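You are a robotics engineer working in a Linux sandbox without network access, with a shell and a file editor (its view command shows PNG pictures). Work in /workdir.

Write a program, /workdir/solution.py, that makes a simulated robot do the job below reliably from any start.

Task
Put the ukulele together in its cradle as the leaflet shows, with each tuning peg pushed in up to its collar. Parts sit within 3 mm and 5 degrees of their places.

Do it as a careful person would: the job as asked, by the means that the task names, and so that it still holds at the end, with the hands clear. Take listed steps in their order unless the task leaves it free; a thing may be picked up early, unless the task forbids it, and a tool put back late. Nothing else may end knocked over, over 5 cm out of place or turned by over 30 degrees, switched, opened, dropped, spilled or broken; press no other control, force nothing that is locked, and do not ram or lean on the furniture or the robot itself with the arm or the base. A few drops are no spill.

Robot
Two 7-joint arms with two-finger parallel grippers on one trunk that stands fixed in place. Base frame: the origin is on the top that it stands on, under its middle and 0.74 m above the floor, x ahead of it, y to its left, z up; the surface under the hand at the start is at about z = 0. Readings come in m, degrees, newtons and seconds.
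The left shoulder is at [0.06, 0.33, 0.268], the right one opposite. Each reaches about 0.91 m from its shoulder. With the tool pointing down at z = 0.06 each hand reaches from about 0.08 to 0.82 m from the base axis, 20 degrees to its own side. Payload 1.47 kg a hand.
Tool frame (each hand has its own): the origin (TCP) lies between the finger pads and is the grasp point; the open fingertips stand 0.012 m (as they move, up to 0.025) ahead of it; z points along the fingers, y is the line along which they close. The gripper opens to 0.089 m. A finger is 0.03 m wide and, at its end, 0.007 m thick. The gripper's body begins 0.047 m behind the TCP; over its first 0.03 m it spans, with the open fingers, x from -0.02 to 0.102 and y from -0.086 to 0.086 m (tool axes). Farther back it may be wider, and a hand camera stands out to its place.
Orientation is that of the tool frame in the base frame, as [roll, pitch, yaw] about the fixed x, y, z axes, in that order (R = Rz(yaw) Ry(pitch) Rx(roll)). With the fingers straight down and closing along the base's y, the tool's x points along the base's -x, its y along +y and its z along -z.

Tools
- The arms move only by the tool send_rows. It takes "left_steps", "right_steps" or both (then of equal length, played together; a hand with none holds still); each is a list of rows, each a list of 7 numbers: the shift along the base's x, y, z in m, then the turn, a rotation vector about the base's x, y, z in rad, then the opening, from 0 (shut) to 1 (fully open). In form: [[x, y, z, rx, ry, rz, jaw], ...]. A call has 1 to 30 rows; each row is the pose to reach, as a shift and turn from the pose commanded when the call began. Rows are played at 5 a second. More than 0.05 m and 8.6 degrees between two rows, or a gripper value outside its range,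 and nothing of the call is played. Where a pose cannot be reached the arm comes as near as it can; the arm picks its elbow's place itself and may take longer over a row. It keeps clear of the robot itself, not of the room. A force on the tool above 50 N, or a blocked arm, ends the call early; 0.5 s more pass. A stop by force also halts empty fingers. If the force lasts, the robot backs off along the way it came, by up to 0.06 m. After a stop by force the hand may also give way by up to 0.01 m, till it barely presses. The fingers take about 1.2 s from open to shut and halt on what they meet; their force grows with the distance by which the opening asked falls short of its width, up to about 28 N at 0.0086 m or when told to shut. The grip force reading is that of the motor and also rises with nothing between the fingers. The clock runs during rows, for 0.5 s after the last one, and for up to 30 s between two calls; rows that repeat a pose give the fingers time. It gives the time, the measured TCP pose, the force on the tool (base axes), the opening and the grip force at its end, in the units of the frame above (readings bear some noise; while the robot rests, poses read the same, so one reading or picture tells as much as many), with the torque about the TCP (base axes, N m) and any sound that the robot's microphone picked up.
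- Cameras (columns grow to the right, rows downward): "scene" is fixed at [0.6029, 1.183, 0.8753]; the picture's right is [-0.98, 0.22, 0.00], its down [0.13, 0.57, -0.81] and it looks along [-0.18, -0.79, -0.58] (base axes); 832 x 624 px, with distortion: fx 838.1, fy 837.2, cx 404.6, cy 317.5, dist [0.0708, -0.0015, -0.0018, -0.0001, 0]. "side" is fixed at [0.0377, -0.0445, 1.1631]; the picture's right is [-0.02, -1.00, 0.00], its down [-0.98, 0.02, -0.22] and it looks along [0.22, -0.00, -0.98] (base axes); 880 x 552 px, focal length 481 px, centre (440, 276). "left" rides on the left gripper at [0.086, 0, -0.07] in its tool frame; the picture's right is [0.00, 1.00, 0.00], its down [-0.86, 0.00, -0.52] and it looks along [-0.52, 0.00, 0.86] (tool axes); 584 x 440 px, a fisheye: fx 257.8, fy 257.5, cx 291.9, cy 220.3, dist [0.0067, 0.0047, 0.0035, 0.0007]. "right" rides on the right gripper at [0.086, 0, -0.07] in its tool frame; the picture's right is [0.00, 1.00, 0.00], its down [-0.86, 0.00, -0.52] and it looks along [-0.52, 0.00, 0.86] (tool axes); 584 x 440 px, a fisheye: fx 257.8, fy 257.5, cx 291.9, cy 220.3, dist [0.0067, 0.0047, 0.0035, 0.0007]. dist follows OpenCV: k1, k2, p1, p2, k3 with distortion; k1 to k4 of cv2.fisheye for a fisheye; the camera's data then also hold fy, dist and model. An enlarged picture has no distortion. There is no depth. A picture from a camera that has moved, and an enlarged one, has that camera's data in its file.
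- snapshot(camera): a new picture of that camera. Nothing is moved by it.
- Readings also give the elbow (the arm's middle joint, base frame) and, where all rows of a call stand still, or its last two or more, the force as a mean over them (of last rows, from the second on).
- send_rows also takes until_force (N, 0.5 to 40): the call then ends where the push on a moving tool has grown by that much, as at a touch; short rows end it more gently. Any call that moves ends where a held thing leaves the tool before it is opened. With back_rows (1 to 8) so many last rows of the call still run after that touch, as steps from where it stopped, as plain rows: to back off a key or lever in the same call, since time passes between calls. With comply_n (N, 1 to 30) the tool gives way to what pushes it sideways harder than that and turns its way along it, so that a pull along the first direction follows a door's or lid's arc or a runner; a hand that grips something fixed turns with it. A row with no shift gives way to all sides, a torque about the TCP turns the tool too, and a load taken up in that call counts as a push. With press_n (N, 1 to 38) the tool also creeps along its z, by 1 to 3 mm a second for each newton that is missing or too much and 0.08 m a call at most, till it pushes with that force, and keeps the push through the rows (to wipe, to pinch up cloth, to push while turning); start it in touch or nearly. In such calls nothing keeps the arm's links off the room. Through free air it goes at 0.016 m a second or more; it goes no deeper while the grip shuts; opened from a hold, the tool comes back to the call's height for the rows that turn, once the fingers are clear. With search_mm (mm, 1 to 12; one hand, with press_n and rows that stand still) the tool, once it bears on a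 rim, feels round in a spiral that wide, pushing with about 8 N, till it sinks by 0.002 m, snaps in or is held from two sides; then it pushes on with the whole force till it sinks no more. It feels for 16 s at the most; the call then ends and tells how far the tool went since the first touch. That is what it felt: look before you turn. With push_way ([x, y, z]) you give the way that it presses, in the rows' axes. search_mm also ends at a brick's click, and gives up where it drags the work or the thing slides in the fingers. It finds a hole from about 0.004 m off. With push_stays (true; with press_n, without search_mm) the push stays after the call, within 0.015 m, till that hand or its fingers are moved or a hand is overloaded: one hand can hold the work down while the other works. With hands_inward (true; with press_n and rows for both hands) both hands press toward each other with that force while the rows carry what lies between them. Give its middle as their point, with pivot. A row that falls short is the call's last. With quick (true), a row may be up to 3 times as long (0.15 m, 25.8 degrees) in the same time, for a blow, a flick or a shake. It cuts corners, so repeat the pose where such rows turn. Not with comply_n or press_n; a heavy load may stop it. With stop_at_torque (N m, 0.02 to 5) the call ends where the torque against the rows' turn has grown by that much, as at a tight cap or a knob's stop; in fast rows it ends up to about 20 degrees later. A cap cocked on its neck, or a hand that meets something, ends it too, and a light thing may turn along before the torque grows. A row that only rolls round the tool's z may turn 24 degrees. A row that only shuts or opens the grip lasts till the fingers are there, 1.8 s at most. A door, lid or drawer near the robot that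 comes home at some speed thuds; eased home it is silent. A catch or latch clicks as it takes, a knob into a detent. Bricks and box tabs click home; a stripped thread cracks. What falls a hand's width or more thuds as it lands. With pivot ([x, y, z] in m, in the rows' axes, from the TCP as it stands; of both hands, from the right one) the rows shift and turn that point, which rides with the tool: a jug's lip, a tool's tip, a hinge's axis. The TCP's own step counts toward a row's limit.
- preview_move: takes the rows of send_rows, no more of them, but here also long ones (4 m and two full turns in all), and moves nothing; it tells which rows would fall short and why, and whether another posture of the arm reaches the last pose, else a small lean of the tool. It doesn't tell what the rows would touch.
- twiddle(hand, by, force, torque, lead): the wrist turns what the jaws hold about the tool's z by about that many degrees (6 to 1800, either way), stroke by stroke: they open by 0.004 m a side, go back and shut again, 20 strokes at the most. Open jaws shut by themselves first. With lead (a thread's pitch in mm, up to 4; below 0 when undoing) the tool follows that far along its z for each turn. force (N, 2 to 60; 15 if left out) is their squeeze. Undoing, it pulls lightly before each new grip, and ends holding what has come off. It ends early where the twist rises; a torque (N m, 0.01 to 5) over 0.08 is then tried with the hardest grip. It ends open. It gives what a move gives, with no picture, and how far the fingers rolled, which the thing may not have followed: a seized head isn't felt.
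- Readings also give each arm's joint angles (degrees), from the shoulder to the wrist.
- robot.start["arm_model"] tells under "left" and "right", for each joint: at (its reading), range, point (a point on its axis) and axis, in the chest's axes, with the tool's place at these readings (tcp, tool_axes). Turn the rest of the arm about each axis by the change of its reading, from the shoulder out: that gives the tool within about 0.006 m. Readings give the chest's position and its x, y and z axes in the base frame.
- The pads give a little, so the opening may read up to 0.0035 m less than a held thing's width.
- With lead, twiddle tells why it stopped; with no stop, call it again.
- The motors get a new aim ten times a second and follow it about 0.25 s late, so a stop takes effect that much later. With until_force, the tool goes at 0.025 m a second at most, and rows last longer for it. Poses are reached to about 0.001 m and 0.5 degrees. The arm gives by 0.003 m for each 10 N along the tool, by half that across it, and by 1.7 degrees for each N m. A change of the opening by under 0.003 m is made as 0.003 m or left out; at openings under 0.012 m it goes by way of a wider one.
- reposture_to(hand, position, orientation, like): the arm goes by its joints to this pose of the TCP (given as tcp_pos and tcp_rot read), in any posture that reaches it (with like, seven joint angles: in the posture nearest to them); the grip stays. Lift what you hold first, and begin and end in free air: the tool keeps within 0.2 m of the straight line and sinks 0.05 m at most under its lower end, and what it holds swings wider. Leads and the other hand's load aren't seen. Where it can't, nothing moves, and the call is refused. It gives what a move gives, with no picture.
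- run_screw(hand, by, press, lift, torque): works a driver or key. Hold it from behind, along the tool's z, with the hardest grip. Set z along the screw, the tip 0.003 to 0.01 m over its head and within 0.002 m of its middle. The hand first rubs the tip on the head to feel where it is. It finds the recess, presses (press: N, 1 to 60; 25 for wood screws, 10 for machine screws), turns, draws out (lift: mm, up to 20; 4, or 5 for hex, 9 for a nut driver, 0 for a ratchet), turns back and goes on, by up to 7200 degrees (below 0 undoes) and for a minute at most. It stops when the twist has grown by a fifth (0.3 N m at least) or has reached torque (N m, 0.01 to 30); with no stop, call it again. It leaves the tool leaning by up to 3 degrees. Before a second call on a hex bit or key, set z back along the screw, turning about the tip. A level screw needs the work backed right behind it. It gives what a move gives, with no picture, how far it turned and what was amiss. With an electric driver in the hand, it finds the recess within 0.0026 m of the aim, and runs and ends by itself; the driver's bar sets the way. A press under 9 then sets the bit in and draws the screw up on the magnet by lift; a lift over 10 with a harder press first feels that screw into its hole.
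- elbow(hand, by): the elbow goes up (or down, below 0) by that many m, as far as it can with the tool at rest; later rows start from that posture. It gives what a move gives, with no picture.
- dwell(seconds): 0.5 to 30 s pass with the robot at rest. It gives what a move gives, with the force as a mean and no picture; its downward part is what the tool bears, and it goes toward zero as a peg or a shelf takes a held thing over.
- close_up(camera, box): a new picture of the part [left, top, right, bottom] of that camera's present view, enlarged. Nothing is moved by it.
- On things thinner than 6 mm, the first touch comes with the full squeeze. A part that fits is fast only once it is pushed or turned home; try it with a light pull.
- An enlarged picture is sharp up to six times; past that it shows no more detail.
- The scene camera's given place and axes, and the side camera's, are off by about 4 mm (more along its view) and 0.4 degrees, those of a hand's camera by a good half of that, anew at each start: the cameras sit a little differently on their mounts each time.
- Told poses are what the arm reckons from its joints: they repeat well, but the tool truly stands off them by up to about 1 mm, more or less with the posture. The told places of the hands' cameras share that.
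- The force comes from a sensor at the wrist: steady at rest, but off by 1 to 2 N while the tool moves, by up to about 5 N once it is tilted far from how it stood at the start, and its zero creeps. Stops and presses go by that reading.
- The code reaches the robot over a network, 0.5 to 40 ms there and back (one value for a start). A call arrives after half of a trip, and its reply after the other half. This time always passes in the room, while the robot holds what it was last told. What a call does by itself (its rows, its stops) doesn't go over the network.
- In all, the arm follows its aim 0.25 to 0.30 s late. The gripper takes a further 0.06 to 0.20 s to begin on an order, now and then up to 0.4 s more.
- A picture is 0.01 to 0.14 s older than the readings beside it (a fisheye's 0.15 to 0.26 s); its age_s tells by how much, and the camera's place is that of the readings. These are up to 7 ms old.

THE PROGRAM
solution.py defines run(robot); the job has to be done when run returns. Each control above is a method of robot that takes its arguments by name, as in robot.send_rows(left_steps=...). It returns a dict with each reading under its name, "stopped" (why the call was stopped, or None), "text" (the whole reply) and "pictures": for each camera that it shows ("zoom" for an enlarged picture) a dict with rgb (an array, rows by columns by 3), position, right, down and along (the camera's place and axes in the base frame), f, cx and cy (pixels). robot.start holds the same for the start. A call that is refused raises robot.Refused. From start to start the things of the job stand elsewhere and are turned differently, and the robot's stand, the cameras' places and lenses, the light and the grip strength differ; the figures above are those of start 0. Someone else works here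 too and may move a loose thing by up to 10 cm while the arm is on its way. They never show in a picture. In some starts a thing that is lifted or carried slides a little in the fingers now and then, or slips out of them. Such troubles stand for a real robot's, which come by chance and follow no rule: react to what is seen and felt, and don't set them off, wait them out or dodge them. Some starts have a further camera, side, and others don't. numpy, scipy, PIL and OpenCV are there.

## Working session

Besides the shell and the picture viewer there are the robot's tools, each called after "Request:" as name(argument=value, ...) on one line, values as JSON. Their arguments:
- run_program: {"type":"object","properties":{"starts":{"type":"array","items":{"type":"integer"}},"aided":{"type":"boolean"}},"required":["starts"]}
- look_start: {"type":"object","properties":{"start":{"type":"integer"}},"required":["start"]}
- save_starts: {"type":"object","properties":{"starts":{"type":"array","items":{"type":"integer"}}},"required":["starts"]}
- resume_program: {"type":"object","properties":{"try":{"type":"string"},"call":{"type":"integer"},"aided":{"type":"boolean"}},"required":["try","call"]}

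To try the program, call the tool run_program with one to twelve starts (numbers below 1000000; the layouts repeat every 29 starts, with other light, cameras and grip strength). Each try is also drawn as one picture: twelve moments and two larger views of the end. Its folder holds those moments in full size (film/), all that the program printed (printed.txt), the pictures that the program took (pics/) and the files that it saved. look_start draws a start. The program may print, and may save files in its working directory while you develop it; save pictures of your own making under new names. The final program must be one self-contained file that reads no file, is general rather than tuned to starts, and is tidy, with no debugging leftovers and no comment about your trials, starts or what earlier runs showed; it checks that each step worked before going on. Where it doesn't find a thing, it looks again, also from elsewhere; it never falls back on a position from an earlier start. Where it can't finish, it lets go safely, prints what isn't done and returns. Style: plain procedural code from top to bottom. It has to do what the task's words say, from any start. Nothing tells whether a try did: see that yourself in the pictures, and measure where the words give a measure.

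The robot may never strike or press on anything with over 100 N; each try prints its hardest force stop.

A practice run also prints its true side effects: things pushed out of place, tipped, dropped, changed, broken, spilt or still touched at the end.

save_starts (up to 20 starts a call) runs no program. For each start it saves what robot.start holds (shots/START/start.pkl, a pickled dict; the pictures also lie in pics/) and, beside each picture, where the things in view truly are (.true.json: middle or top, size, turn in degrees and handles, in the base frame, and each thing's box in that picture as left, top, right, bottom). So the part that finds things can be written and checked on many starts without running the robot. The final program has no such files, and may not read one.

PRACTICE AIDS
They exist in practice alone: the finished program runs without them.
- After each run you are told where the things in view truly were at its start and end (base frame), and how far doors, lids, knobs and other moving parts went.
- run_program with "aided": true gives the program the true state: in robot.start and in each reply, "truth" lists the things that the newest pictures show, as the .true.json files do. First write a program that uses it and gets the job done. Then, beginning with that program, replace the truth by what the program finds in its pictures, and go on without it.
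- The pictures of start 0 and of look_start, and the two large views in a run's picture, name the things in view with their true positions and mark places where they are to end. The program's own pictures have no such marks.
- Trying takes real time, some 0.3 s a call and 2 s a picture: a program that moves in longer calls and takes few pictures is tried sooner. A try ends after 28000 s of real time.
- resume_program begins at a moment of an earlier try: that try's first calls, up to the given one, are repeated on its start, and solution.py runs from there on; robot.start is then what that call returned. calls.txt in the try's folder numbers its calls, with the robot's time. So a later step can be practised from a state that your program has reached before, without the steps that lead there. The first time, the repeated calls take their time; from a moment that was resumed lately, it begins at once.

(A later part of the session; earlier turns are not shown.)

```bash
cd /workdir && ls && wc -l src/*.py dev/*.py && cat dev/build.sh dev/mk.sh
```

```text
dev
pics
runs
shots
solution.py
src
start0
tmp
    93 src/a_base.py
    80 src/b_shape.py
   123 src/c_parts.py
    53 src/c_parts2.py
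   184 src/d_fit.py
   149 src/d_look.py
    53 src/e_arm.py
   117 src/f_room.py
   172 src/g_move.py
    83 src/h_survey.py
   162 src/i_plan.py
   138 src/j_pick.py
   116 src/k_fit.py
    58 src/m_run.py
    54 dev/ba.py
    26 dev/c1.py
    10 dev/c2.py
    73 dev/cam.py
    12 dev/d7.py
    32 dev/e1.py
    46 dev/e2.py
    31 dev/e3.py
    37 dev/e4.py
    11 dev/ed.py
     7 dev/k1.py
    13 dev/k2.py
    18 dev/k3.py
    13 dev/k4.py
    14 dev/lg.py
    22 dev/live.py
    65 dev/logger.py
    26 dev/m1.py
    76 dev/m2.py
    14 dev/m3.py
    37 dev/m4.py
    86 dev/mfit.py
    41 dev/mini.py
    77 dev/mock.py
    27 dev/show.py
    25 dev/t7.py
    23 dev/t8.py
    19 dev/t9.py
    17 dev/tab.py
  2533 total
#!/bin/bash
# build.sh [final]: concatenates src/ into solution.py; the dev build keeps dbg lines and adds the logger
cd /workdir
if [ "$1" = final ]; then cat src/*.py | grep -vE '^\s*dbg(_show)?\(' > solution.py; else cat src/*.py dev/logger.py > solution.py; fi
python3 -m py_compile solution.py && rm -rf __pycache__ && wc -l solution.py
#!/bin/bash
cd /workdir/dev; (timeout 560 python3 mock.py 0 "$@" & timeout 560 python3 mock.py 1 "$@"; wait) 2>&1 | tail -40
```

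```bash
cd /workdir && cat src/a_base.py src/b_shape.py src/c_parts.py src/c_parts2.py
```

```text
"""Assemble the ukulele kit in its cradle, in the order of the leaflet.

Parts are found in hand-camera pictures and located by fitting their edges.
Each one is gripped, measured again in the fingers together with its seat,
fed in under force control and checked afterwards.
Poses are 4x4 matrices in metres; the shapes of the parts are given in mm.
"""
import contextlib
import functools
import itertools
from types import SimpleNamespace as Record

import cv2
import numpy as np
from scipy.interpolate import CubicSpline
from scipy.linalg import block_diag
from scipy.optimize import least_squares
from scipy.sparse.csgraph import shortest_path
from scipy.spatial import ConvexHull
from scipy.spatial.distance import cdist
from scipy.spatial.transform import Rotation

MM = 0.001
DEG = np.pi / 180
UP = np.array([0.0, 0.0, 1.0])
HANDS = ("left", "right")


# ---------------------------------------------------------------- poses

def shift(x=0.0, y=0.0, z=0.0):
    pose = np.eye(4)
    pose[:3, 3] = x, y, z
    return pose


def shift_mm(x=0.0, y=0.0, z=0.0):
    return shift(x * MM, y * MM, z * MM)


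def turn(axis, degrees):
    pose = np.eye(4)
    i, j = {"x": (1, 2), "y": (2, 0), "z": (0, 1)}[axis]
    pose[i, i] = pose[j, j] = np.cos(degrees * DEG)
    pose[j, i] = np.sin(degrees * DEG)
    pose[i, j] = -pose[j, i]
    return pose


def inv(pose):
    back = np.eye(4)
    back[:3, :3] = pose[:3, :3].T
    back[:3, 3] = -pose[:3, 3] @ pose[:3, :3]
    return back


def apply(pose, points):
    return np.asarray(points, float) @ pose[:3, :3].T + pose[:3, 3]


def norm(vectors):
    return np.linalg.norm(vectors, axis=-1)


def unit(vectors):
    return np.asarray(vectors, float) / (norm(vectors)[..., None] + 1e-12)


def nudged(pose, step):
    """The pose after a shift and a turn about its own origin, in base axes."""
    new = pose.copy()
    new[:3, :3] = Rotation.from_rotvec(step[3:]).as_matrix() @ pose[:3, :3]
    new[:3, 3] += step[:3]
    return new


def step_between(start, end):
    """The shift and rotation vector that nudge start to end."""
    spin = Rotation.from_matrix(end[:3, :3] @ start[:3, :3].T).as_rotvec()
    return np.concatenate([end[:3, 3] - start[:3, 3], spin])


def gap(start, end):
    """Distance in mm and angle in degrees between two poses."""
    step = step_between(start, end)
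    return norm(step[:3]) / MM, norm(step[3:]) / DEG


def spread(mm, degrees):
    """Standard deviations of a pose; each argument is one number or three."""
    return np.concatenate([np.ones(3) * mm * MM, np.ones(3) * degrees * DEG])


# ---------------------------------------------------------------- shapes

def solid(points, drawn=True):
    """A convex piece: its edges (ends and face normals), its face planes and points on its skin."""
    points = np.array(points, float) * MM
    hull = ConvexHull(points)
    edges, skin = [], [points]
    for face, neighbours in enumerate(hull.neighbors):
        triangle = points[hull.simplices[face]]
        count = int(np.ptp(triangle, axis=0).max() / (2 * MM)) + 1
        i, j = np.triu_indices(count + 1)
        skin.append(np.c_[i, j - i, count - j] @ triangle / count)
        for corner, other in enumerate(neighbours):
            first, second = hull.equations[[face, other], :3]
            if drawn and other > face and first @ second < 0.9995:
                edges.append([*np.delete(triangle, corner, axis=0), first, second, 0])
    return Record(edges=edges, solids=[np.unique(hull.equations.round(7), axis=0)], skin=skin)


def line(points, normal=UP, closed=True, light=0):
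    """Edges in a face, as of a marking or a hole; light is 1 if their left side is the lighter, -1 if the right."""
    points = np.array(points, float) * MM
    pairs = list(zip(points, np.roll(points, -1, axis=0)))[:None if closed else -1]
    return Record(edges=[[a, b, normal, normal, light] for a, b in pairs], solids=[], skin=[points])


def corners(xs, ys, zs):
    return list(itertools.product(xs, ys, zs))


def block(xs, ys, zs, drawn=True):
    return solid(corners(xs, ys, zs), drawn)


def both(half, middle=0.0):
    return middle - half, middle + half


def at_height(points, z):
    return [(x, y, z) for x, y in points]


def rectangle(xs, ys, z):
    return at_height([(xs[0], ys[0]), (xs[1], ys[0]), (xs[1], ys[1]), (xs[0], ys[1])], z)


def circle(radius, centre, axis=2, sides=24):
    angles = np.arange(sides) * 2 * np.pi / sides
    flat = np.c_[radius * np.cos(angles), radius * np.sin(angles), np.zeros(sides)]
    return list(np.roll(flat, axis + 1, axis=1) + centre)


def turned(profile, centre=(0, 0, 0), axis=2, sides=20, drawn=True):
    """A convex piece as from a lathe; the profile lists (radius, place along the axis)."""
    rims = [circle(radius, centre + along * np.eye(3)[axis], axis, sides) for radius, along in profile]
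    return solid(np.vstack(rims), drawn)


def thinned(points, spacing):
    return points[np.unique(np.round(points / spacing).astype(int), axis=0, return_index=True)[1]]


def model_of(pieces, spacing=1.0):
    """Join pieces into a model: points along all edges, the solids that hide them, and a skin of points."""
    samples = []
    for a, b, first, second, light in (edge for piece in pieces for edge in piece.edges):
        count = max(1, int(norm(b - a) / (spacing * MM)))
        traits = [unit(b - a), first, second, light * np.cross(first, unit(b - a))]
        samples += [[a + share * (b - a), *traits] for share in (np.arange(count) + 0.5) / count]
    point, way, first, second, lighter = np.array(samples, float).reshape(-1, 5, 3).transpose(1, 0, 2)
    bend = np.sum(first * second, axis=1)
    skin = np.vstack([points for piece in pieces for points in piece.skin])
    box = np.c_[np.vstack([np.eye(3), -np.eye(3)]), np.r_[-skin.max(axis=0), skin.min(axis=0)]]
    rarity = np.sum(np.abs(way @ way[::3].T) > 0.9, axis=1, initial=1) ** -0.6
    return Record(point=point, way=way, weight=rarity * len(rarity) / (rarity.sum() + 1e-9), first=first, second=second, lighter=lighter,
                  smooth=(bend > 0.8) & (bend < 0.9999), box=box, hull=skin[ConvexHull(skin).vertices],
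                  solids=[planes for piece in pieces for planes in piece.solids],
                  skin=np.vstack([thinned(skin, 2.5 * MM), thinned(point, 1.5 * MM)]))


# ---------------------------------------------------------------- the kit
# In each model x is the long axis and z = 0 the top face (for a peg, its axis).

HALF_OUTLINE = np.array([
    (-119.5, 0.0), (-116.3, 23.9), (-105.6, 47.8), (-89.4, 65.8), (-69.8, 76.9), (-48.0, 80.9),
    (-25.7, 76.9), (-9.2, 68.2), (1.1, 59.4), (12.4, 51.5), (25.0, 48.9), (38.0, 50.9),
    (52.1, 57.6), (69.0, 60.8), (86.1, 58.3), (102.7, 49.4), (114.2, 37.5), (120.0, 27.1)])


def outline(inset=0.0, count=200):
    """The outline of body and soundboard, clockwise from one end of the flat front to the other."""
    knots = np.vstack([HALF_OUTLINE[:0:-1] * [1, -1], HALF_OUTLINE])
    lengths = np.r_[0, np.cumsum(norm(np.diff(knots, axis=0)))]
    curve, along = CubicSpline(lengths, knots), np.linspace(0, lengths[-1], count)
    points = curve(along) + inset * unit(curve(along, 1))[:, ::-1] * [1, -1]
    return np.minimum(points, [120 - inset, np.inf])


def pin(x, y, height):
    return turned([(3.1, 0), (3.1, height - 1.9), (1.7, height)], (x, y, 0), sides=16)


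def body_model(*extras):
    mortise = [(120, 26), (120, 8.03), (104.1, 13.42), (104.1, -13.42), (120, -8.03), (120, -26)]
    neck_block = [(115, 22), (96.1, 22), (96.1, -22), (115, -22)]
    pocket = np.array([(-30.7, 72), (-30.7, 53.8), (-25.06, 53.8), (-25.06, 64.3),
                       (-14.33, 64.3), (-14.33, 53.8), (-8.7, 53.8), (-8.7, 61)])
    rim = outline(), outline(3.54)[2:-2], mortise, neck_block
    pieces = [line(at_height(points, 0), closed=False) for points in rim]
    pieces += [line(at_height(pocket * [1, side], -3), closed=False) for side in both(1)]
    pieces += [block((-30.7, -8.7), (54 * side, 68 * side), (-49, -3), False) for side in both(1)]
    pieces += [line(corners([120], [y], (-30, 0)), (1, 0, 0), False) for y in both(8.03)]
    pieces.append(block((96.1, 119.9), both(22), (-49, 0), False))
    wall = np.stack([outline(0.2, 33), outline(3.5, 33)], axis=1)
    for stretch in np.concatenate([wall[:-1], wall[1:]], axis=1):
        pieces.append(solid(at_height(stretch, 0) + at_height(stretch, -52), False))
    return model_of([*pieces, *extras], 2)


def cradle_model():
    """The cradle, in the frame of the body that it holds."""
    pieces = [block((-139.5, 132), both(100), (-60, -52)), block((132, 270), both(32), (-60, -52)),
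              block((243, 268), both(31.5), (-53, -22))]
    return model_of(pieces + [block((243, 268), (19 * side, 32 * side), (-53, -4)) for side in both(1)], 2)


def board_model():
    pieces = [line(at_height(outline(inset), 0), light=light) for inset, light in ((0.83, 1), (2.87, -1))]
    pieces += [line(circle(23, (45.16, 0, 0), sides=72), light=-1)] + [pin(-51.65, y, 8.4) for y in both(28)]
    edge = outline(0, 33)[16:]
    for pair in zip(edge[:-1], edge[1:]):
        strip = np.vstack([pair, np.multiply(pair, [1, -1])])
        pieces.append(solid(at_height(strip, 0) + at_height(strip, -3.3) + at_height(strip * 0.95, -10), False))
    return model_of(pieces, 2)


def neck_model():
    pieces = [solid(corners([0], both(7.76), (-39.3, -3.4)) + corners([-16], both(13.1), (-39.3, -3.4))),
              solid(corners([0], both(22), (-9.4, 0)) + corners([172.3], both(18), (-9.4, 0))),
              solid(corners([179.1], both(17.8), (-16.2, 0)) + corners([191.4], both(28.05), (-24.5, -6.3))),
              block((191.4, 289), both(28.05), (-24.5, -6.3)), pin(20.64, 0, 5.8), pin(128.35, 0, 5.8),
              solid(corners((0, 179), both(17.5), [-9]) + corners((0, 179), both(9), [-22]), False),
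              block((0.2, 22), both(14), (-43, -9), False)]
    for side in both(1):
        pieces.append(line(rectangle((200, 277), (8.1 * side, 17.9 * side), -6.3)))
        pieces += [line(circle(3.9, (x, 28.05 * side, -14.5), axis=1), (0, side, 0)) for x in (216.4, 261.2)]
    return model_of(pieces, 1.5)


def fretboard_model():
    pieces = [solid(corners([-101.2], both(22.76), (-5.4, 0)) + corners([101], both(17.94), (-5.4, 0)))]
    pieces += [line(circle(3.5, (x, 0, 0)), light=-1) for x in (-50.67, 57.64)]
    for fret, side in itertools.product(range(1, 15), both(1)):
        x = 101.06 - 345.26 * (1 - 2 ** (-fret / 12)) + 0.84 * side
        pieces.append(line(corners([x], both(18.7 - 0.022 * x), [0.6]), closed=False, light=side))
    return model_of(pieces, 2)


def ring_model():
    pieces = [turned([(28.8, -4), (28.8, 0)], sides=72), turned([(22.5, -12), (22.5, -4)], sides=72)]
    inlay = (18.2, 0), (21.0, -1), (22.45, 1), (25.0, -1), (26.45, 1)
    return model_of(pieces + [line(circle(radius, (0, 0, 0), sides=72), light=light) for radius, light in inlay], 2)


def bridge_model():
    pieces = [block(both(35.9), both(11.8), (-9, 0)), line(rectangle(both(20), both(2.3), 0), light=-1)]
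    return model_of(pieces + [line(circle(3.5, (x, 0, 0)), light=-1) for x in both(28)])


def bar_model(length, width):
    return model_of([block(both(length / 2), both(width / 2), (-16, 0))])


def peg_model():
    button = []
    for a, b in itertools.product(np.linspace(0, np.pi / 2, 4), repeat=2):
        x, y, z = 4.06 * (np.array([np.cos(a) * np.cos(b), np.sin(a) * np.cos(b), np.sin(b)]) - 1)
        button += corners(both(9.53 + x, -18.5), both(10.56 + y), both(4.55 + z))
    profiles = [(3.96, -10), (3.96, -4)], [(3.96, -5), (5.7, -3.06), (5.7, 0)], [(3.48, -1), (3.48, 24.5), (1.67, 26.5)]
    return model_of([solid(button)] + [turned(profile, axis=0) for profile in profiles], 0.7)


def rack_model():
    pieces = [block(both(70), both(45), (-4.5, 0))]
    for x, y in itertools.product(both(40), both(28)):
        pieces += [block(both(4.9, x - 18.8), both(4.9, y), (-2, 10.7)),
                   block(both(5.9, x + 14.2), both(7, y), (-2, 11.6))]
        pieces += [block(both(5.9, x + 14.2), both(1.85, y + cheek), (-2, 17.3)) for cheek in both(6.05)]
    return model_of(pieces, 1.5)


def holder_model():
    slots = [line(rectangle(xs, both(half), 0), light=-1) for xs, half in (((-56, -15), 2.7), ((16, 55), 3.6))]
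    return model_of([block(both(59.5), both(9), (-12, 0))] + slots, 1.5)


def leaflet_model():
    """The leaflet's sloping face; it leans back toward y from its foot on the x axis."""
    face = [(-210, 153, 265), (-210, 0, 0), (210, 0, 0), (210, 153, 265)]
    return model_of([line(face, unit([0, -265, 153]), closed=False),
                     solid(face + corners(both(210), [193], [0]), False)], 4)


# Colours as (middle, width) of log red/green, log green/blue and log brightness, against the table's.
MAHOGANY = (0.52, 0.38, 0.1), (0.17, 0.2, 0.6)
ROSEWOOD = (0.21, 0.18, -0.3), (0.1, 0.12, 0.7)
SPRUCE = (0.26, 0.5, 0.6), (0.1, 0.18, 0.4)
WHITE = (0.1, 0.17, 0.95), (0.1, 0.13, 0.35)
BLACK = (0.04, 0.04, -1.0), (0.12, 0.14, 0.4)
SHEEN = (0.06, 0.06, -0.15), (0.1, 0.12, 0.6)
TABLE = (0.0, 0.0, -0.1), (0.07, 0.08, 0.6)

ONE_WAY = [np.eye(4)]
TWO_WAYS = [np.eye(4), turn("z", 180)]
FOUR_WAYS = TWO_WAYS + [turn("x", 180), turn("y", 180)]


def lying(height, roll=0):
    return shift_mm(z=height) @ turn("x", roll)


def kind_of(model, colours, patch, lies, twins=ONE_WAY):
    """A kind of thing: its colours and where they show, how it may lie, and the turns that leave it the same."""
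    middle = (model.skin.min(axis=0) + model.skin.max(axis=0)) / 2
    twins = [shift(*middle) @ twin @ shift(*-middle) for twin in twins]
    return Record(model=model, colours=colours, patch=np.array(patch, float) * MM, lies=lies, twins=twins,
                  middle=middle, hull=model.hull,
                  size=np.ptp(model.skin, axis=0).max())


def bar_kind(length, width, colours):
    patch = corners(np.linspace(-0.42, 0.42, 9) * length, [0], [-8])
    return kind_of(bar_model(length, width), colours, patch, [lying(16), lying(width / 2, 90)], FOUR_WAYS)


KINDS = {
    "leaflet": kind_of(leaflet_model(), [WHITE], corners(range(-200, 201, 10), [8], [14]), [lying(0)]),
    "body": kind_of(body_model(), [MAHOGANY], at_height(outline(22, 40), 0), [lying(60)]),
    "soundboard": kind_of(board_model(), [SPRUCE], at_height(outline(14, 40), 0), [lying(20)]),
    "neck": kind_of(neck_model(), [MAHOGANY], corners(range(5, 285, 10), [0], [0]), [lying(48)]),
    "fretboard": kind_of(fretboard_model(), [ROSEWOOD], corners(range(-95, 96, 7), both(10), [0]), [lying(14)]),
    "rack": kind_of(rack_model(), [SPRUCE], corners(range(-60, 61, 12), (-41, 0, 41), [0]), [lying(4.5)]),
    "holder": kind_of(holder_model(), [SPRUCE], corners(range(-55, 56, 10), both(6), [0]), [lying(12)], TWO_WAYS),
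    "rosette": kind_of(ring_model(), [ROSEWOOD], circle(23.7, (0, 0, 0)), [lying(12)],
                       [turn("z", angle) for angle in range(0, 360, 15)]),
    "bridge": kind_of(bridge_model(), [ROSEWOOD], corners(range(-30, 31, 6), both(7.5), [0]), [lying(9)], TWO_WAYS),
    "brace": bar_kind(128, 10, [SPRUCE]),
    "peg": kind_of(peg_model(), [WHITE], corners((-23, -18, -14), (-5, 0, 5), [0]), [lying(14)],
                   [np.eye(4), turn("x", 180)]),
    "saddle": bar_kind(39, 4, [WHITE]),
    "string guide": bar_kind(36, 6, [BLACK, SHEEN]),
}
CRADLE = cradle_model()
BODY_ON_PLATE = body_model(line(rectangle((-139.5, 132), both(99.8), -53.1)))
```

```bash
cd /workdir && cat src/d_fit.py src/d_look.py
```

```text
# ---------------------------------------------------------------- fitting edges

def pixels(view, points):
    """Where base-frame points lie in an undistorted picture."""
    local = apply(inv(view.pose), points)
    return view.f * local[..., :2] / np.maximum(local[..., 2:], 1e-4) + view.centre


def in_picture(view, spots, margin=2):
    size = np.array(view.image.shape[1::-1])
    return np.all((spots > margin) & (spots < size - 1 - margin), axis=-1)


def colours_at(image, spots):
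    spots = spots.astype(np.float32)
    return cv2.remap(image, spots[..., 0], spots[..., 1], cv2.INTER_LINEAR, borderMode=cv2.BORDER_REPLICATE)


def pierces(planes, eye, points):
    """Which lines from the points to the eye pass through a convex solid."""
    height = points @ planes[:, :3].T + planes[:, 3] + 0.05 * MM
    slope = (eye - points) @ planes[:, :3].T
    crossing = -height / np.where(slope == 0, 1e-12, slope)
    enters = np.where(slope < 0, crossing, 0).max(axis=1, initial=0)
    return enters < np.where(slope >= 0, crossing, 1).min(axis=1, initial=1)


def hidden_by(screens, eye, points):
    """Which of the points are hidden from the eye by the screens, each a model with its pose."""
    hidden = np.zeros(len(points), bool)
    for model, pose in screens:
        own_eye, own_points = apply(inv(pose), eye), apply(inv(pose), points)
        near = np.flatnonzero(pierces(model.box, own_eye, own_points))
        for planes in model.solids if len(near) else []:
            if np.max(planes[:, :3] @ own_eye + planes[:, 3]) > 0:
                hidden[near] |= pierces(planes, own_eye, own_points[near])
    return hidden


def visible_edges(model, pose, view, screens=()):
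    """Indices of the model's edge points that the view should show."""
    eye = view.pose[:3, 3]
    sight = unit(apply(inv(pose), eye) - model.point)
    first, second = np.sum(sight * model.first, axis=1), np.sum(sight * model.second, axis=1)
    shown = np.where(model.smooth, first * second < 0, np.maximum(first, second) > 0.03)
    shown &= np.abs(np.sum(sight * model.way, axis=1)) < 0.97
    points = apply(pose, model.point)
    index = np.flatnonzero(shown & in_picture(view, pixels(view, points), 4))
    return index[~hidden_by([(model, pose), *view.screens, *screens], eye, points[index])]


def find_edges(model, pose, view, index, reach):
    """Search across the model's edges, up to reach metres to either side.

    Gives the edge points, the direction in which each was searched, how far that
    way the picture's edge lies, how clear it is (0 to 1) and the size of a pixel.
    """
    points = apply(pose, model.point[index])
    ways = model.way[index] @ pose[:3, :3].T
    across = unit(np.cross(ways, points - view.pose[:3, 3]))
    spots = pixels(view, points)
    tangent = unit(pixels(view, points + ways * 1e-4) - spots)
    normal = tangent[:, ::-1] * [1, -1]
    pixel = 1e-4 / (np.sum((pixels(view, points + across * 1e-4) - spots) * normal, axis=1) + 1e-9)
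    span = max(reach / np.median(np.abs(pixel)), 2.5)
    stride = max(0.7, span / 24)
    steps = np.arange(-int(span / stride) - 2, int(span / stride) + 3) * stride
    lanes = spots[:, None] + steps[None, :, None] * normal[:, None]
    profile = sum(colours_at(view.image, lanes + side * tangent[:, None]) for side in (-2, -1, 0, 1, 2)) / 5
    change = profile[:, 2:] - profile[:, :-2]
    lighter = np.sum((model.lighter[index] @ pose[:3, :3].T) * across, axis=1) * pixel
    contrast = norm(change) * (lighter[:, None] * change.sum(axis=2) >= 0)
    before, peak, after = contrast[:, :-2], contrast[:, 1:-1], contrast[:, 2:]
    clarity = np.where((peak >= before) & (peak > after), peak ** 2 / (peak ** 2 + view.grain ** 2), 0)
    merit = clarity * peak ** 0.25 * np.exp(-1.5 * (steps[2:-2] / span) ** 2)
    best = np.arange(len(index)), merit.argmax(axis=1)
    curve = np.minimum(before[best] - 2 * peak[best] + after[best], -1e-6)
    fine = np.clip(0.5 * (before[best] - after[best]) / curve, -1, 1)
    return points, across, (steps[2:-2][best[1]] + fine * stride) * pixel, clarity[best], np.abs(pixel)


def edge_equations(model, pose, view, index, reach, centre):
    """Weighted linear equations for the nudge about a centre that lays the model on the picture's edges."""
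    points, across, offset, clarity, pixel = find_edges(model, pose, view, index, reach)
    scale = np.maximum(0.3 * reach, 0.6 * pixel)
    weight = clarity / np.sqrt(1 + (offset / scale) ** 4) / (2 * scale)
    return np.c_[across, np.cross(points - centre, across)] * weight[:, None], offset * weight


def edge_score(model, pose, views, screens=()):
    """The share of the model's visible edges that the pictures confirm; edges of a rare direction count more."""
    confirmed, expected = 0.0, 0.0
    for view in views:
        index = visible_edges(model, pose, view, screens)
        if len(index):
            _, _, offset, clarity, pixel = find_edges(model, pose, view, index, 0.5 * MM)
            confirmed += model.weight[index] @ (clarity * np.exp(-(offset / np.maximum(0.4 * MM, 1.1 * pixel)) ** 2))
            expected += model.weight[index].sum()
    return confirmed / max(expected, 40)


def altered(record, **changes):
    return Record(**{**vars(record), **changes})


def guess_of(model, pose, doubt, frame=None):
    """A pose to be refined. doubt is its spread along and about the axes of a frame, by default at its middle."""
    frame = shift(*apply(pose, model.point.mean(axis=0))) if frame is None else frame
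    return Record(model=model, pose=pose, doubt=doubt, frame=frame, anchor=inv(pose) @ frame, score=0.0)


def fit(guesses, views, screens=(), reach=1.5):
    """The guesses, refined together on the pictures' edges, each with its edge score.

    The views of a second arm may be a little off as a whole; that error is fitted too.
    """
    frame = guesses[-1].frame
    error = guess_of(None, np.eye(4), spread(0.7, 0.1), frame)
    guesses = [altered(guess) for guess in guesses]
    unknowns, pairs = [*guesses, error], list(itertools.product(range(len(guesses)), range(len(views))))
    belief = block_diag(*[np.kron(np.eye(2), frame[:3, :3].T) / each.doubt[:, None] for each in unknowns])

    def corrected(view):
        return view if view.arm is views[0].arm else altered(view, pose=error.pose @ view.pose)

    def hiding(guess):
        return [*screens, *[(other.model, other.pose) for other in guesses if other is not guess]]

    for radius in np.geomspace(reach, 0.35, 2 + int(np.log2(reach / 0.35) * 1.5)) * MM:
        shown = [visible_edges(guesses[i].model, guesses[i].pose, corrected(views[j]), hiding(guesses[i])) for i, j in pairs]
        for _ in range(3):
            system = [(belief, belief @ np.concatenate([step_between(each.pose @ each.anchor, frame) for each in unknowns]))]
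            for (i, j), index in zip(pairs, shown):
                if len(index):
                    rows, sides = edge_equations(guesses[i].model, guesses[i].pose, corrected(views[j]), index, radius, frame[:3, 3])
                    moved = np.eye(len(unknowns))[i] - np.eye(len(unknowns))[-1] * (views[j].arm is not views[0].arm)
                    system.append((np.kron(moved, rows), sides))
            rows, sides = (np.concatenate(column) for column in zip(*system))
            for each, step in zip(unknowns, np.linalg.lstsq(rows, sides, rcond=None)[0].reshape(-1, 6)):
                each.pose = nudged(each.pose @ each.anchor, step) @ inv(each.anchor)
    for guess in guesses:
        guess.score = edge_score(guess.model, guess.pose, map(corrected, views), hiding(guess))
    return guesses


def edge_field(colours):
    """For each pixel a complex number: twice the angle of the colour gradient, and its clarity from 0 to 1."""
    down, right = np.gradient(np.log(colours + 4), axis=(0, 1))
    doubled = (right + 1j * down) ** 2
    return doubled.sum(axis=2) / (np.abs(doubled).sum(axis=2) + 0.03 ** 2)


def rough_fit(guess, views, screens=(), rounds=12):
    """The guess, moved by a random search to where its edges run along the pictures', with its score."""
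    chance, model, probes = np.random.default_rng(0), guess.model, []
    for view in views:
        index = visible_edges(model, guess.pose, view, screens)
        if len(index) > 20:
            running = np.cumsum(model.weight[index])
            index = index[np.searchsorted(running, np.linspace(0, running[-1], 80))]
        shrink = max(1, round(0.7 * MM * view.f / norm((guess.frame - view.pose)[:3, 3])))
        if shrink not in view.fields:
            small = cv2.GaussianBlur(view.image, (0, 0), shrink - 0.6)[::shrink, ::shrink]
            view.fields[shrink] = edge_field(small) * view.open[::shrink, ::shrink]
        points = np.vstack([model.point[index], model.point[index] + 1e-4 * model.way[index]])
        probes.append((view, shrink, apply(inv(guess.anchor), points)))
    steps = np.zeros((10, 6))
    for reach in np.geomspace(1.2, 0.2, rounds):
        jumps = chance.normal(size=(140, 6)) * (chance.random((140, 6)) < 0.5) * chance.uniform(0.3, 1, (140, 1))
        steps = np.vstack([steps, np.repeat(steps, 14, axis=0) + reach * jumps])
        shifts, turns = np.split(steps * guess.doubt, 2, axis=1)
        turns, scores = Rotation.from_rotvec(turns).as_matrix(), np.zeros(len(steps))
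        for view, shrink, points in probes:
            moved = apply(guess.frame, points @ turns.transpose(0, 2, 1) + shifts[:, None])
            spots, ahead = np.split(pixels(view, moved) / shrink, 2, axis=1)
            tangent, field = (ahead - spots) @ [1, 1j] + 1e-12, view.fields[shrink]
            columns, rows = np.clip(spots + 0.5, 0, np.array(field.shape[::-1]) - 1).astype(int).transpose(2, 0, 1)
            scores -= (field[rows, columns] * tangent.conj() / tangent).real.sum(axis=1)
        scores = scores / max(60, sum(len(probe[2]) / 2 for probe in probes)) - 0.005 * norm(steps) ** 2
        steps = steps[np.argsort(-scores)[:10]]
    pose = guess.frame @ nudged(np.eye(4), steps[0] * guess.doubt) @ inv(guess.anchor)
    return altered(guess, pose=pose, score=scores.max())


# ---------------------------------------------------------------- finding things

def tint(colours):
    red, green, blue = np.moveaxis(np.log(colours + 4), -1, 0)
    return np.stack([red - green, green - blue, (red + green + blue) / 3], axis=-1)


def table_tint(image):
    tints = tint(image[::4, ::4]).reshape(-1, 3)
    return np.median(tints[(np.abs(tints[:, 0] + tints[:, 1]) < 0.3) & (tints[:, 2] < 5.1)], axis=0)


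def likeness(view, colours, colour):
    middle, width = np.float32(colour)
    return np.exp(-0.5 * np.sum(((tint(colours) - view.table - middle) / width) ** 2, axis=-1))


def laid_flat(view, height, cell):
    """The picture as it falls on a level plane: the grid's corner, its colours, and which cells it shows."""
    eye, (rows, columns) = view.pose[:3, 3], view.image.shape[:2]
    lens = np.array([[view.f, 0, view.centre[0]], [0, view.f, view.centre[1]], [0, 0, 1]]) @ view.pose[:3, :3].T
    rays = np.array(corners((0, columns), (0, rows), [1])) @ np.linalg.inv(lens).T
    ends = eye[:2] + (eye[2] - height) * np.clip(rays[:, :2] / np.maximum(-rays[:, 2:], 0.01), -0.9, 0.9)
    corner, size = ends.min(axis=0), (np.ptp(ends, axis=0) / cell + 9).astype(int).tolist()
    plane = lens @ np.c_[np.eye(3)[:, :2] * cell, [*corner, height] - eye]
    image = cv2.GaussianBlur(view.image, (0, 0), max(0.3, 0.6 * cell * view.f / (eye[2] - height)))
    flags = cv2.INTER_LINEAR | cv2.WARP_INVERSE_MAP
    seen = cv2.warpPerspective(view.open, plane, size, flags=flags)
    return corner, cv2.warpPerspective(image, plane, size, flags=flags, borderMode=cv2.BORDER_REPLICATE), seen


def plan_of(kind, lie):
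    """A thing's plan view in complex numbers: its height, edge points with their weights, and its coloured patch.

    Beyond the thing's ends the weights are reversed, since its long edges must stop there.
    """
    model = kind.model
    first, second = model.first @ lie[2, :3], model.second @ lie[2, :3]
    edge, way = apply(lie, model.point), model.way @ lie[:3, :3].T
    shown = np.where(model.smooth, first * second < 1e-6, np.maximum(first, second) > 0.1) & (np.abs(way[:, 2]) < 0.7)
    height = np.median(edge[shown, 2])
    shown &= np.abs(edge[:, 2] - height) < 8 * MM
    edge, way, patch = edge[shown, :2] @ [1, 1j], way[shown, :2] @ [1, 1j], apply(lie, kind.patch)[:, :2] @ [1, 1j]
    running = np.cumsum(np.sum(np.abs((way[:, None] / way).real) > 0.9, axis=1) ** -0.6)
    chosen = np.searchsorted(running, np.linspace(0, running[-1], 48, endpoint=False))
    lengthwise = chosen[np.abs(way[chosen].real) > 0.95][::2]
    beyond = [end + 1j * edge[lengthwise].imag for end in (edge.real.min() - 6 * MM, edge.real.max() + 6 * MM)]
    weights = np.r_[-way[chosen] ** 2, np.full(2 * len(lengthwise), 0.7)] / len(chosen)
    return height, np.concatenate([edge[chosen], *beyond]), weights, patch


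def sightings(kind, lie, view):
    """Likely poses of a thing that lies so, from the match of its plan view with one picture, as (merit, pose)."""
    height, edge, weights, patch = plan_of(kind, lie)
    cell, anchor = np.clip(kind.size / 90, 1.3 * MM, 3 * MM), patch[len(patch) // 2]
    corner, colours, seen = laid_flat(view, height, cell)
    border = int((1.3 * kind.size + 6 * MM) / cell)
    field = np.pad(seen * edge_field(colours), border)
    alike = np.pad(np.max([likeness(view, colours, colour) for colour in kind.colours], axis=0), border)
    promise = (alike * np.minimum(cv2.blur(np.abs(field), (border // 5, border // 5)), 0.4)).ravel()
    seeds = np.flatnonzero(promise > 0.1)
    best, angle = np.zeros(alike.size, np.float32), np.zeros(alike.size)
    upright = sum((lie @ twin @ inv(lie))[2, 2] > 0.9 for twin in kind.twins)
    for yaw in np.arange(0, 360 / upright, np.clip(cell / kind.size * 200, 2, 7.5)):
        spin = np.exp(1j * yaw * DEG)
        steps = [np.round((places - anchor) * spin / cell) for places in (patch[::2], edge)]
        inside, rim = [(step.imag * alike.shape[1] + step.real).astype(int) for step in steps]
        stencil = np.conj(weights * spin ** 2).astype(np.complex64)
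        tried = seeds[(field.take(seeds[:, None] + rim[::5]) @ stencil[::5]).real > 0.04]
        merit = (field.take(tried[:, None] + rim) @ stencil).real + 0.5 * alike.take(tried[:, None] + inside).mean(axis=1)
        better = merit > best[tried]
        best[tried[better]], angle[tried[better]] = merit[better], yaw
    peaks = np.flatnonzero((best == cv2.dilate(best.reshape(alike.shape), np.ones((7, 7))).ravel()) & (best > 0.55))
    places = corner + cell * (np.c_[peaks % alike.shape[1], peaks // alike.shape[1]] - border)
    return [(best[peak], shift(*place) @ turn("z", angle[peak]) @ shift(-anchor.real, -anchor.imag) @ lie)
            for peak, place in zip(peaks, places)]


def views_of(point, views, screens):
    """The views that show a point, the closest first."""
    showing = [view for view in views if in_picture(view, pixels(view, point), 12)
               and not hidden_by([*view.screens, *screens], view.pose[:3, 3], point[None])[0]]
    return sorted(showing, key=lambda view: norm(point - view.pose[:3, 3]) / view.f)


def colour_score(kind, pose, views):
    """How well each of the thing's colours shows in the view that suits it best."""
    patches = [(view, colours_at(view.image, pixels(view, apply(pose, kind.patch))[None])) for view in views]
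    return np.prod([max(likeness(view, patch, colour).mean() for view, patch in patches) for colour in kind.colours])


def unexplained(view, screens):
    """The view with the edges of known things struck out."""
    rest = view.open.copy()
    for model, pose in screens:
        index = visible_edges(model, pose, view, [screen for screen in screens if screen[1] is not pose])
        columns, rows = np.round(pixels(view, apply(pose, model.point[index]))).astype(int).T
        rest[rows, columns] = 0
    return altered(view, open=cv2.erode(rest, np.ones((5, 5))), fields={})


def search(kind, views, screens, floors=(0,), tries=60):
    """The places where the pictures may show a thing of this kind, best first, as (score, pose)."""
    views = [unexplained(view, screens) for view in views]
    seen = [(merit, pose, view) for view in views for lie in kind.lies for floor in floors
            for merit, pose in sightings(kind, shift_mm(z=floor) @ lie, view)]
    checked, found = [], []
    for _, pose, view in sorted(seen, key=lambda entry: -entry[0]):
        patch = apply(pose, kind.patch)
        top = np.r_[patch.mean(axis=0)[:2], patch[:, 2].max() + 3 * MM]
        if len(checked) == tries or any(np.abs(patch - other).max() < 3 * MM for other in checked):
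            continue
        if views_of(top, [view], screens):
            checked.append(patch)
            near = views_of(top, views, screens)
            guess = rough_fit(guess_of(kind.model, pose, spread((3, 3, 5), (8, 8, 3))), near[:4], screens, rounds=8)
            pose, score = guess.pose, guess.score
            sunk = max(0, -apply(pose, kind.hull)[:, 2].min() / MM - 3)
            found.append((score * (min(len(near), 3) / 3 * colour_score(kind, pose, near)) ** 0.25 - 0.03 * sunk, pose))
    distinct = []
    for score, pose in sorted(found, key=lambda entry: -entry[0]):
        if all(norm(apply(pose, kind.middle) - apply(other, kind.middle)) > 18 * MM for _, other in distinct):
            distinct.append((score, pose))
    return distinct


def calibrate(model, expected, views):
    """The correction of a hand camera's mount, and the pose of the model, on which its views agree."""
    unknown, sights = np.zeros(12), []

    def seen_from(view, unknown):
        return view.pose @ inv(view.told @ nudged(np.eye(4), unknown[:6])) @ nudged(expected, unknown[6:])

    def misfit(unknown):
        errors = np.concatenate([rows @ step_between(pose, seen_from(view, unknown)) for view, pose, rows in sights])
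        return np.r_[errors / (1 + errors ** 2) ** 0.3, unknown / np.r_[spread(3, 0.3), spread((9, 9, 0.5), (0.1, 0.1, 3))]]

    for doubt in spread(4, (1, 1, 1.5)), spread(2, 0.5):
        sights.clear()
        for view in views:
            guess = guess_of(model, seen_from(view, unknown), doubt)
            fits = [fit([start], [view])[0] for start in (guess, rough_fit(guess, [view], rounds=25))]
            pose = max(fits, key=lambda each: each.score).pose
            rows = edge_equations(model, pose, view, visible_edges(model, pose, view), 0.5 * MM, pose[:3, 3])[0]
            sights.append((view, pose, rows * edge_score(model, pose, [view]) ** 4))
        unknown = least_squares(misfit, unknown, x_scale=1e-3).x
    return nudged(np.eye(4), unknown[:6]), nudged(expected, unknown[6:])
```

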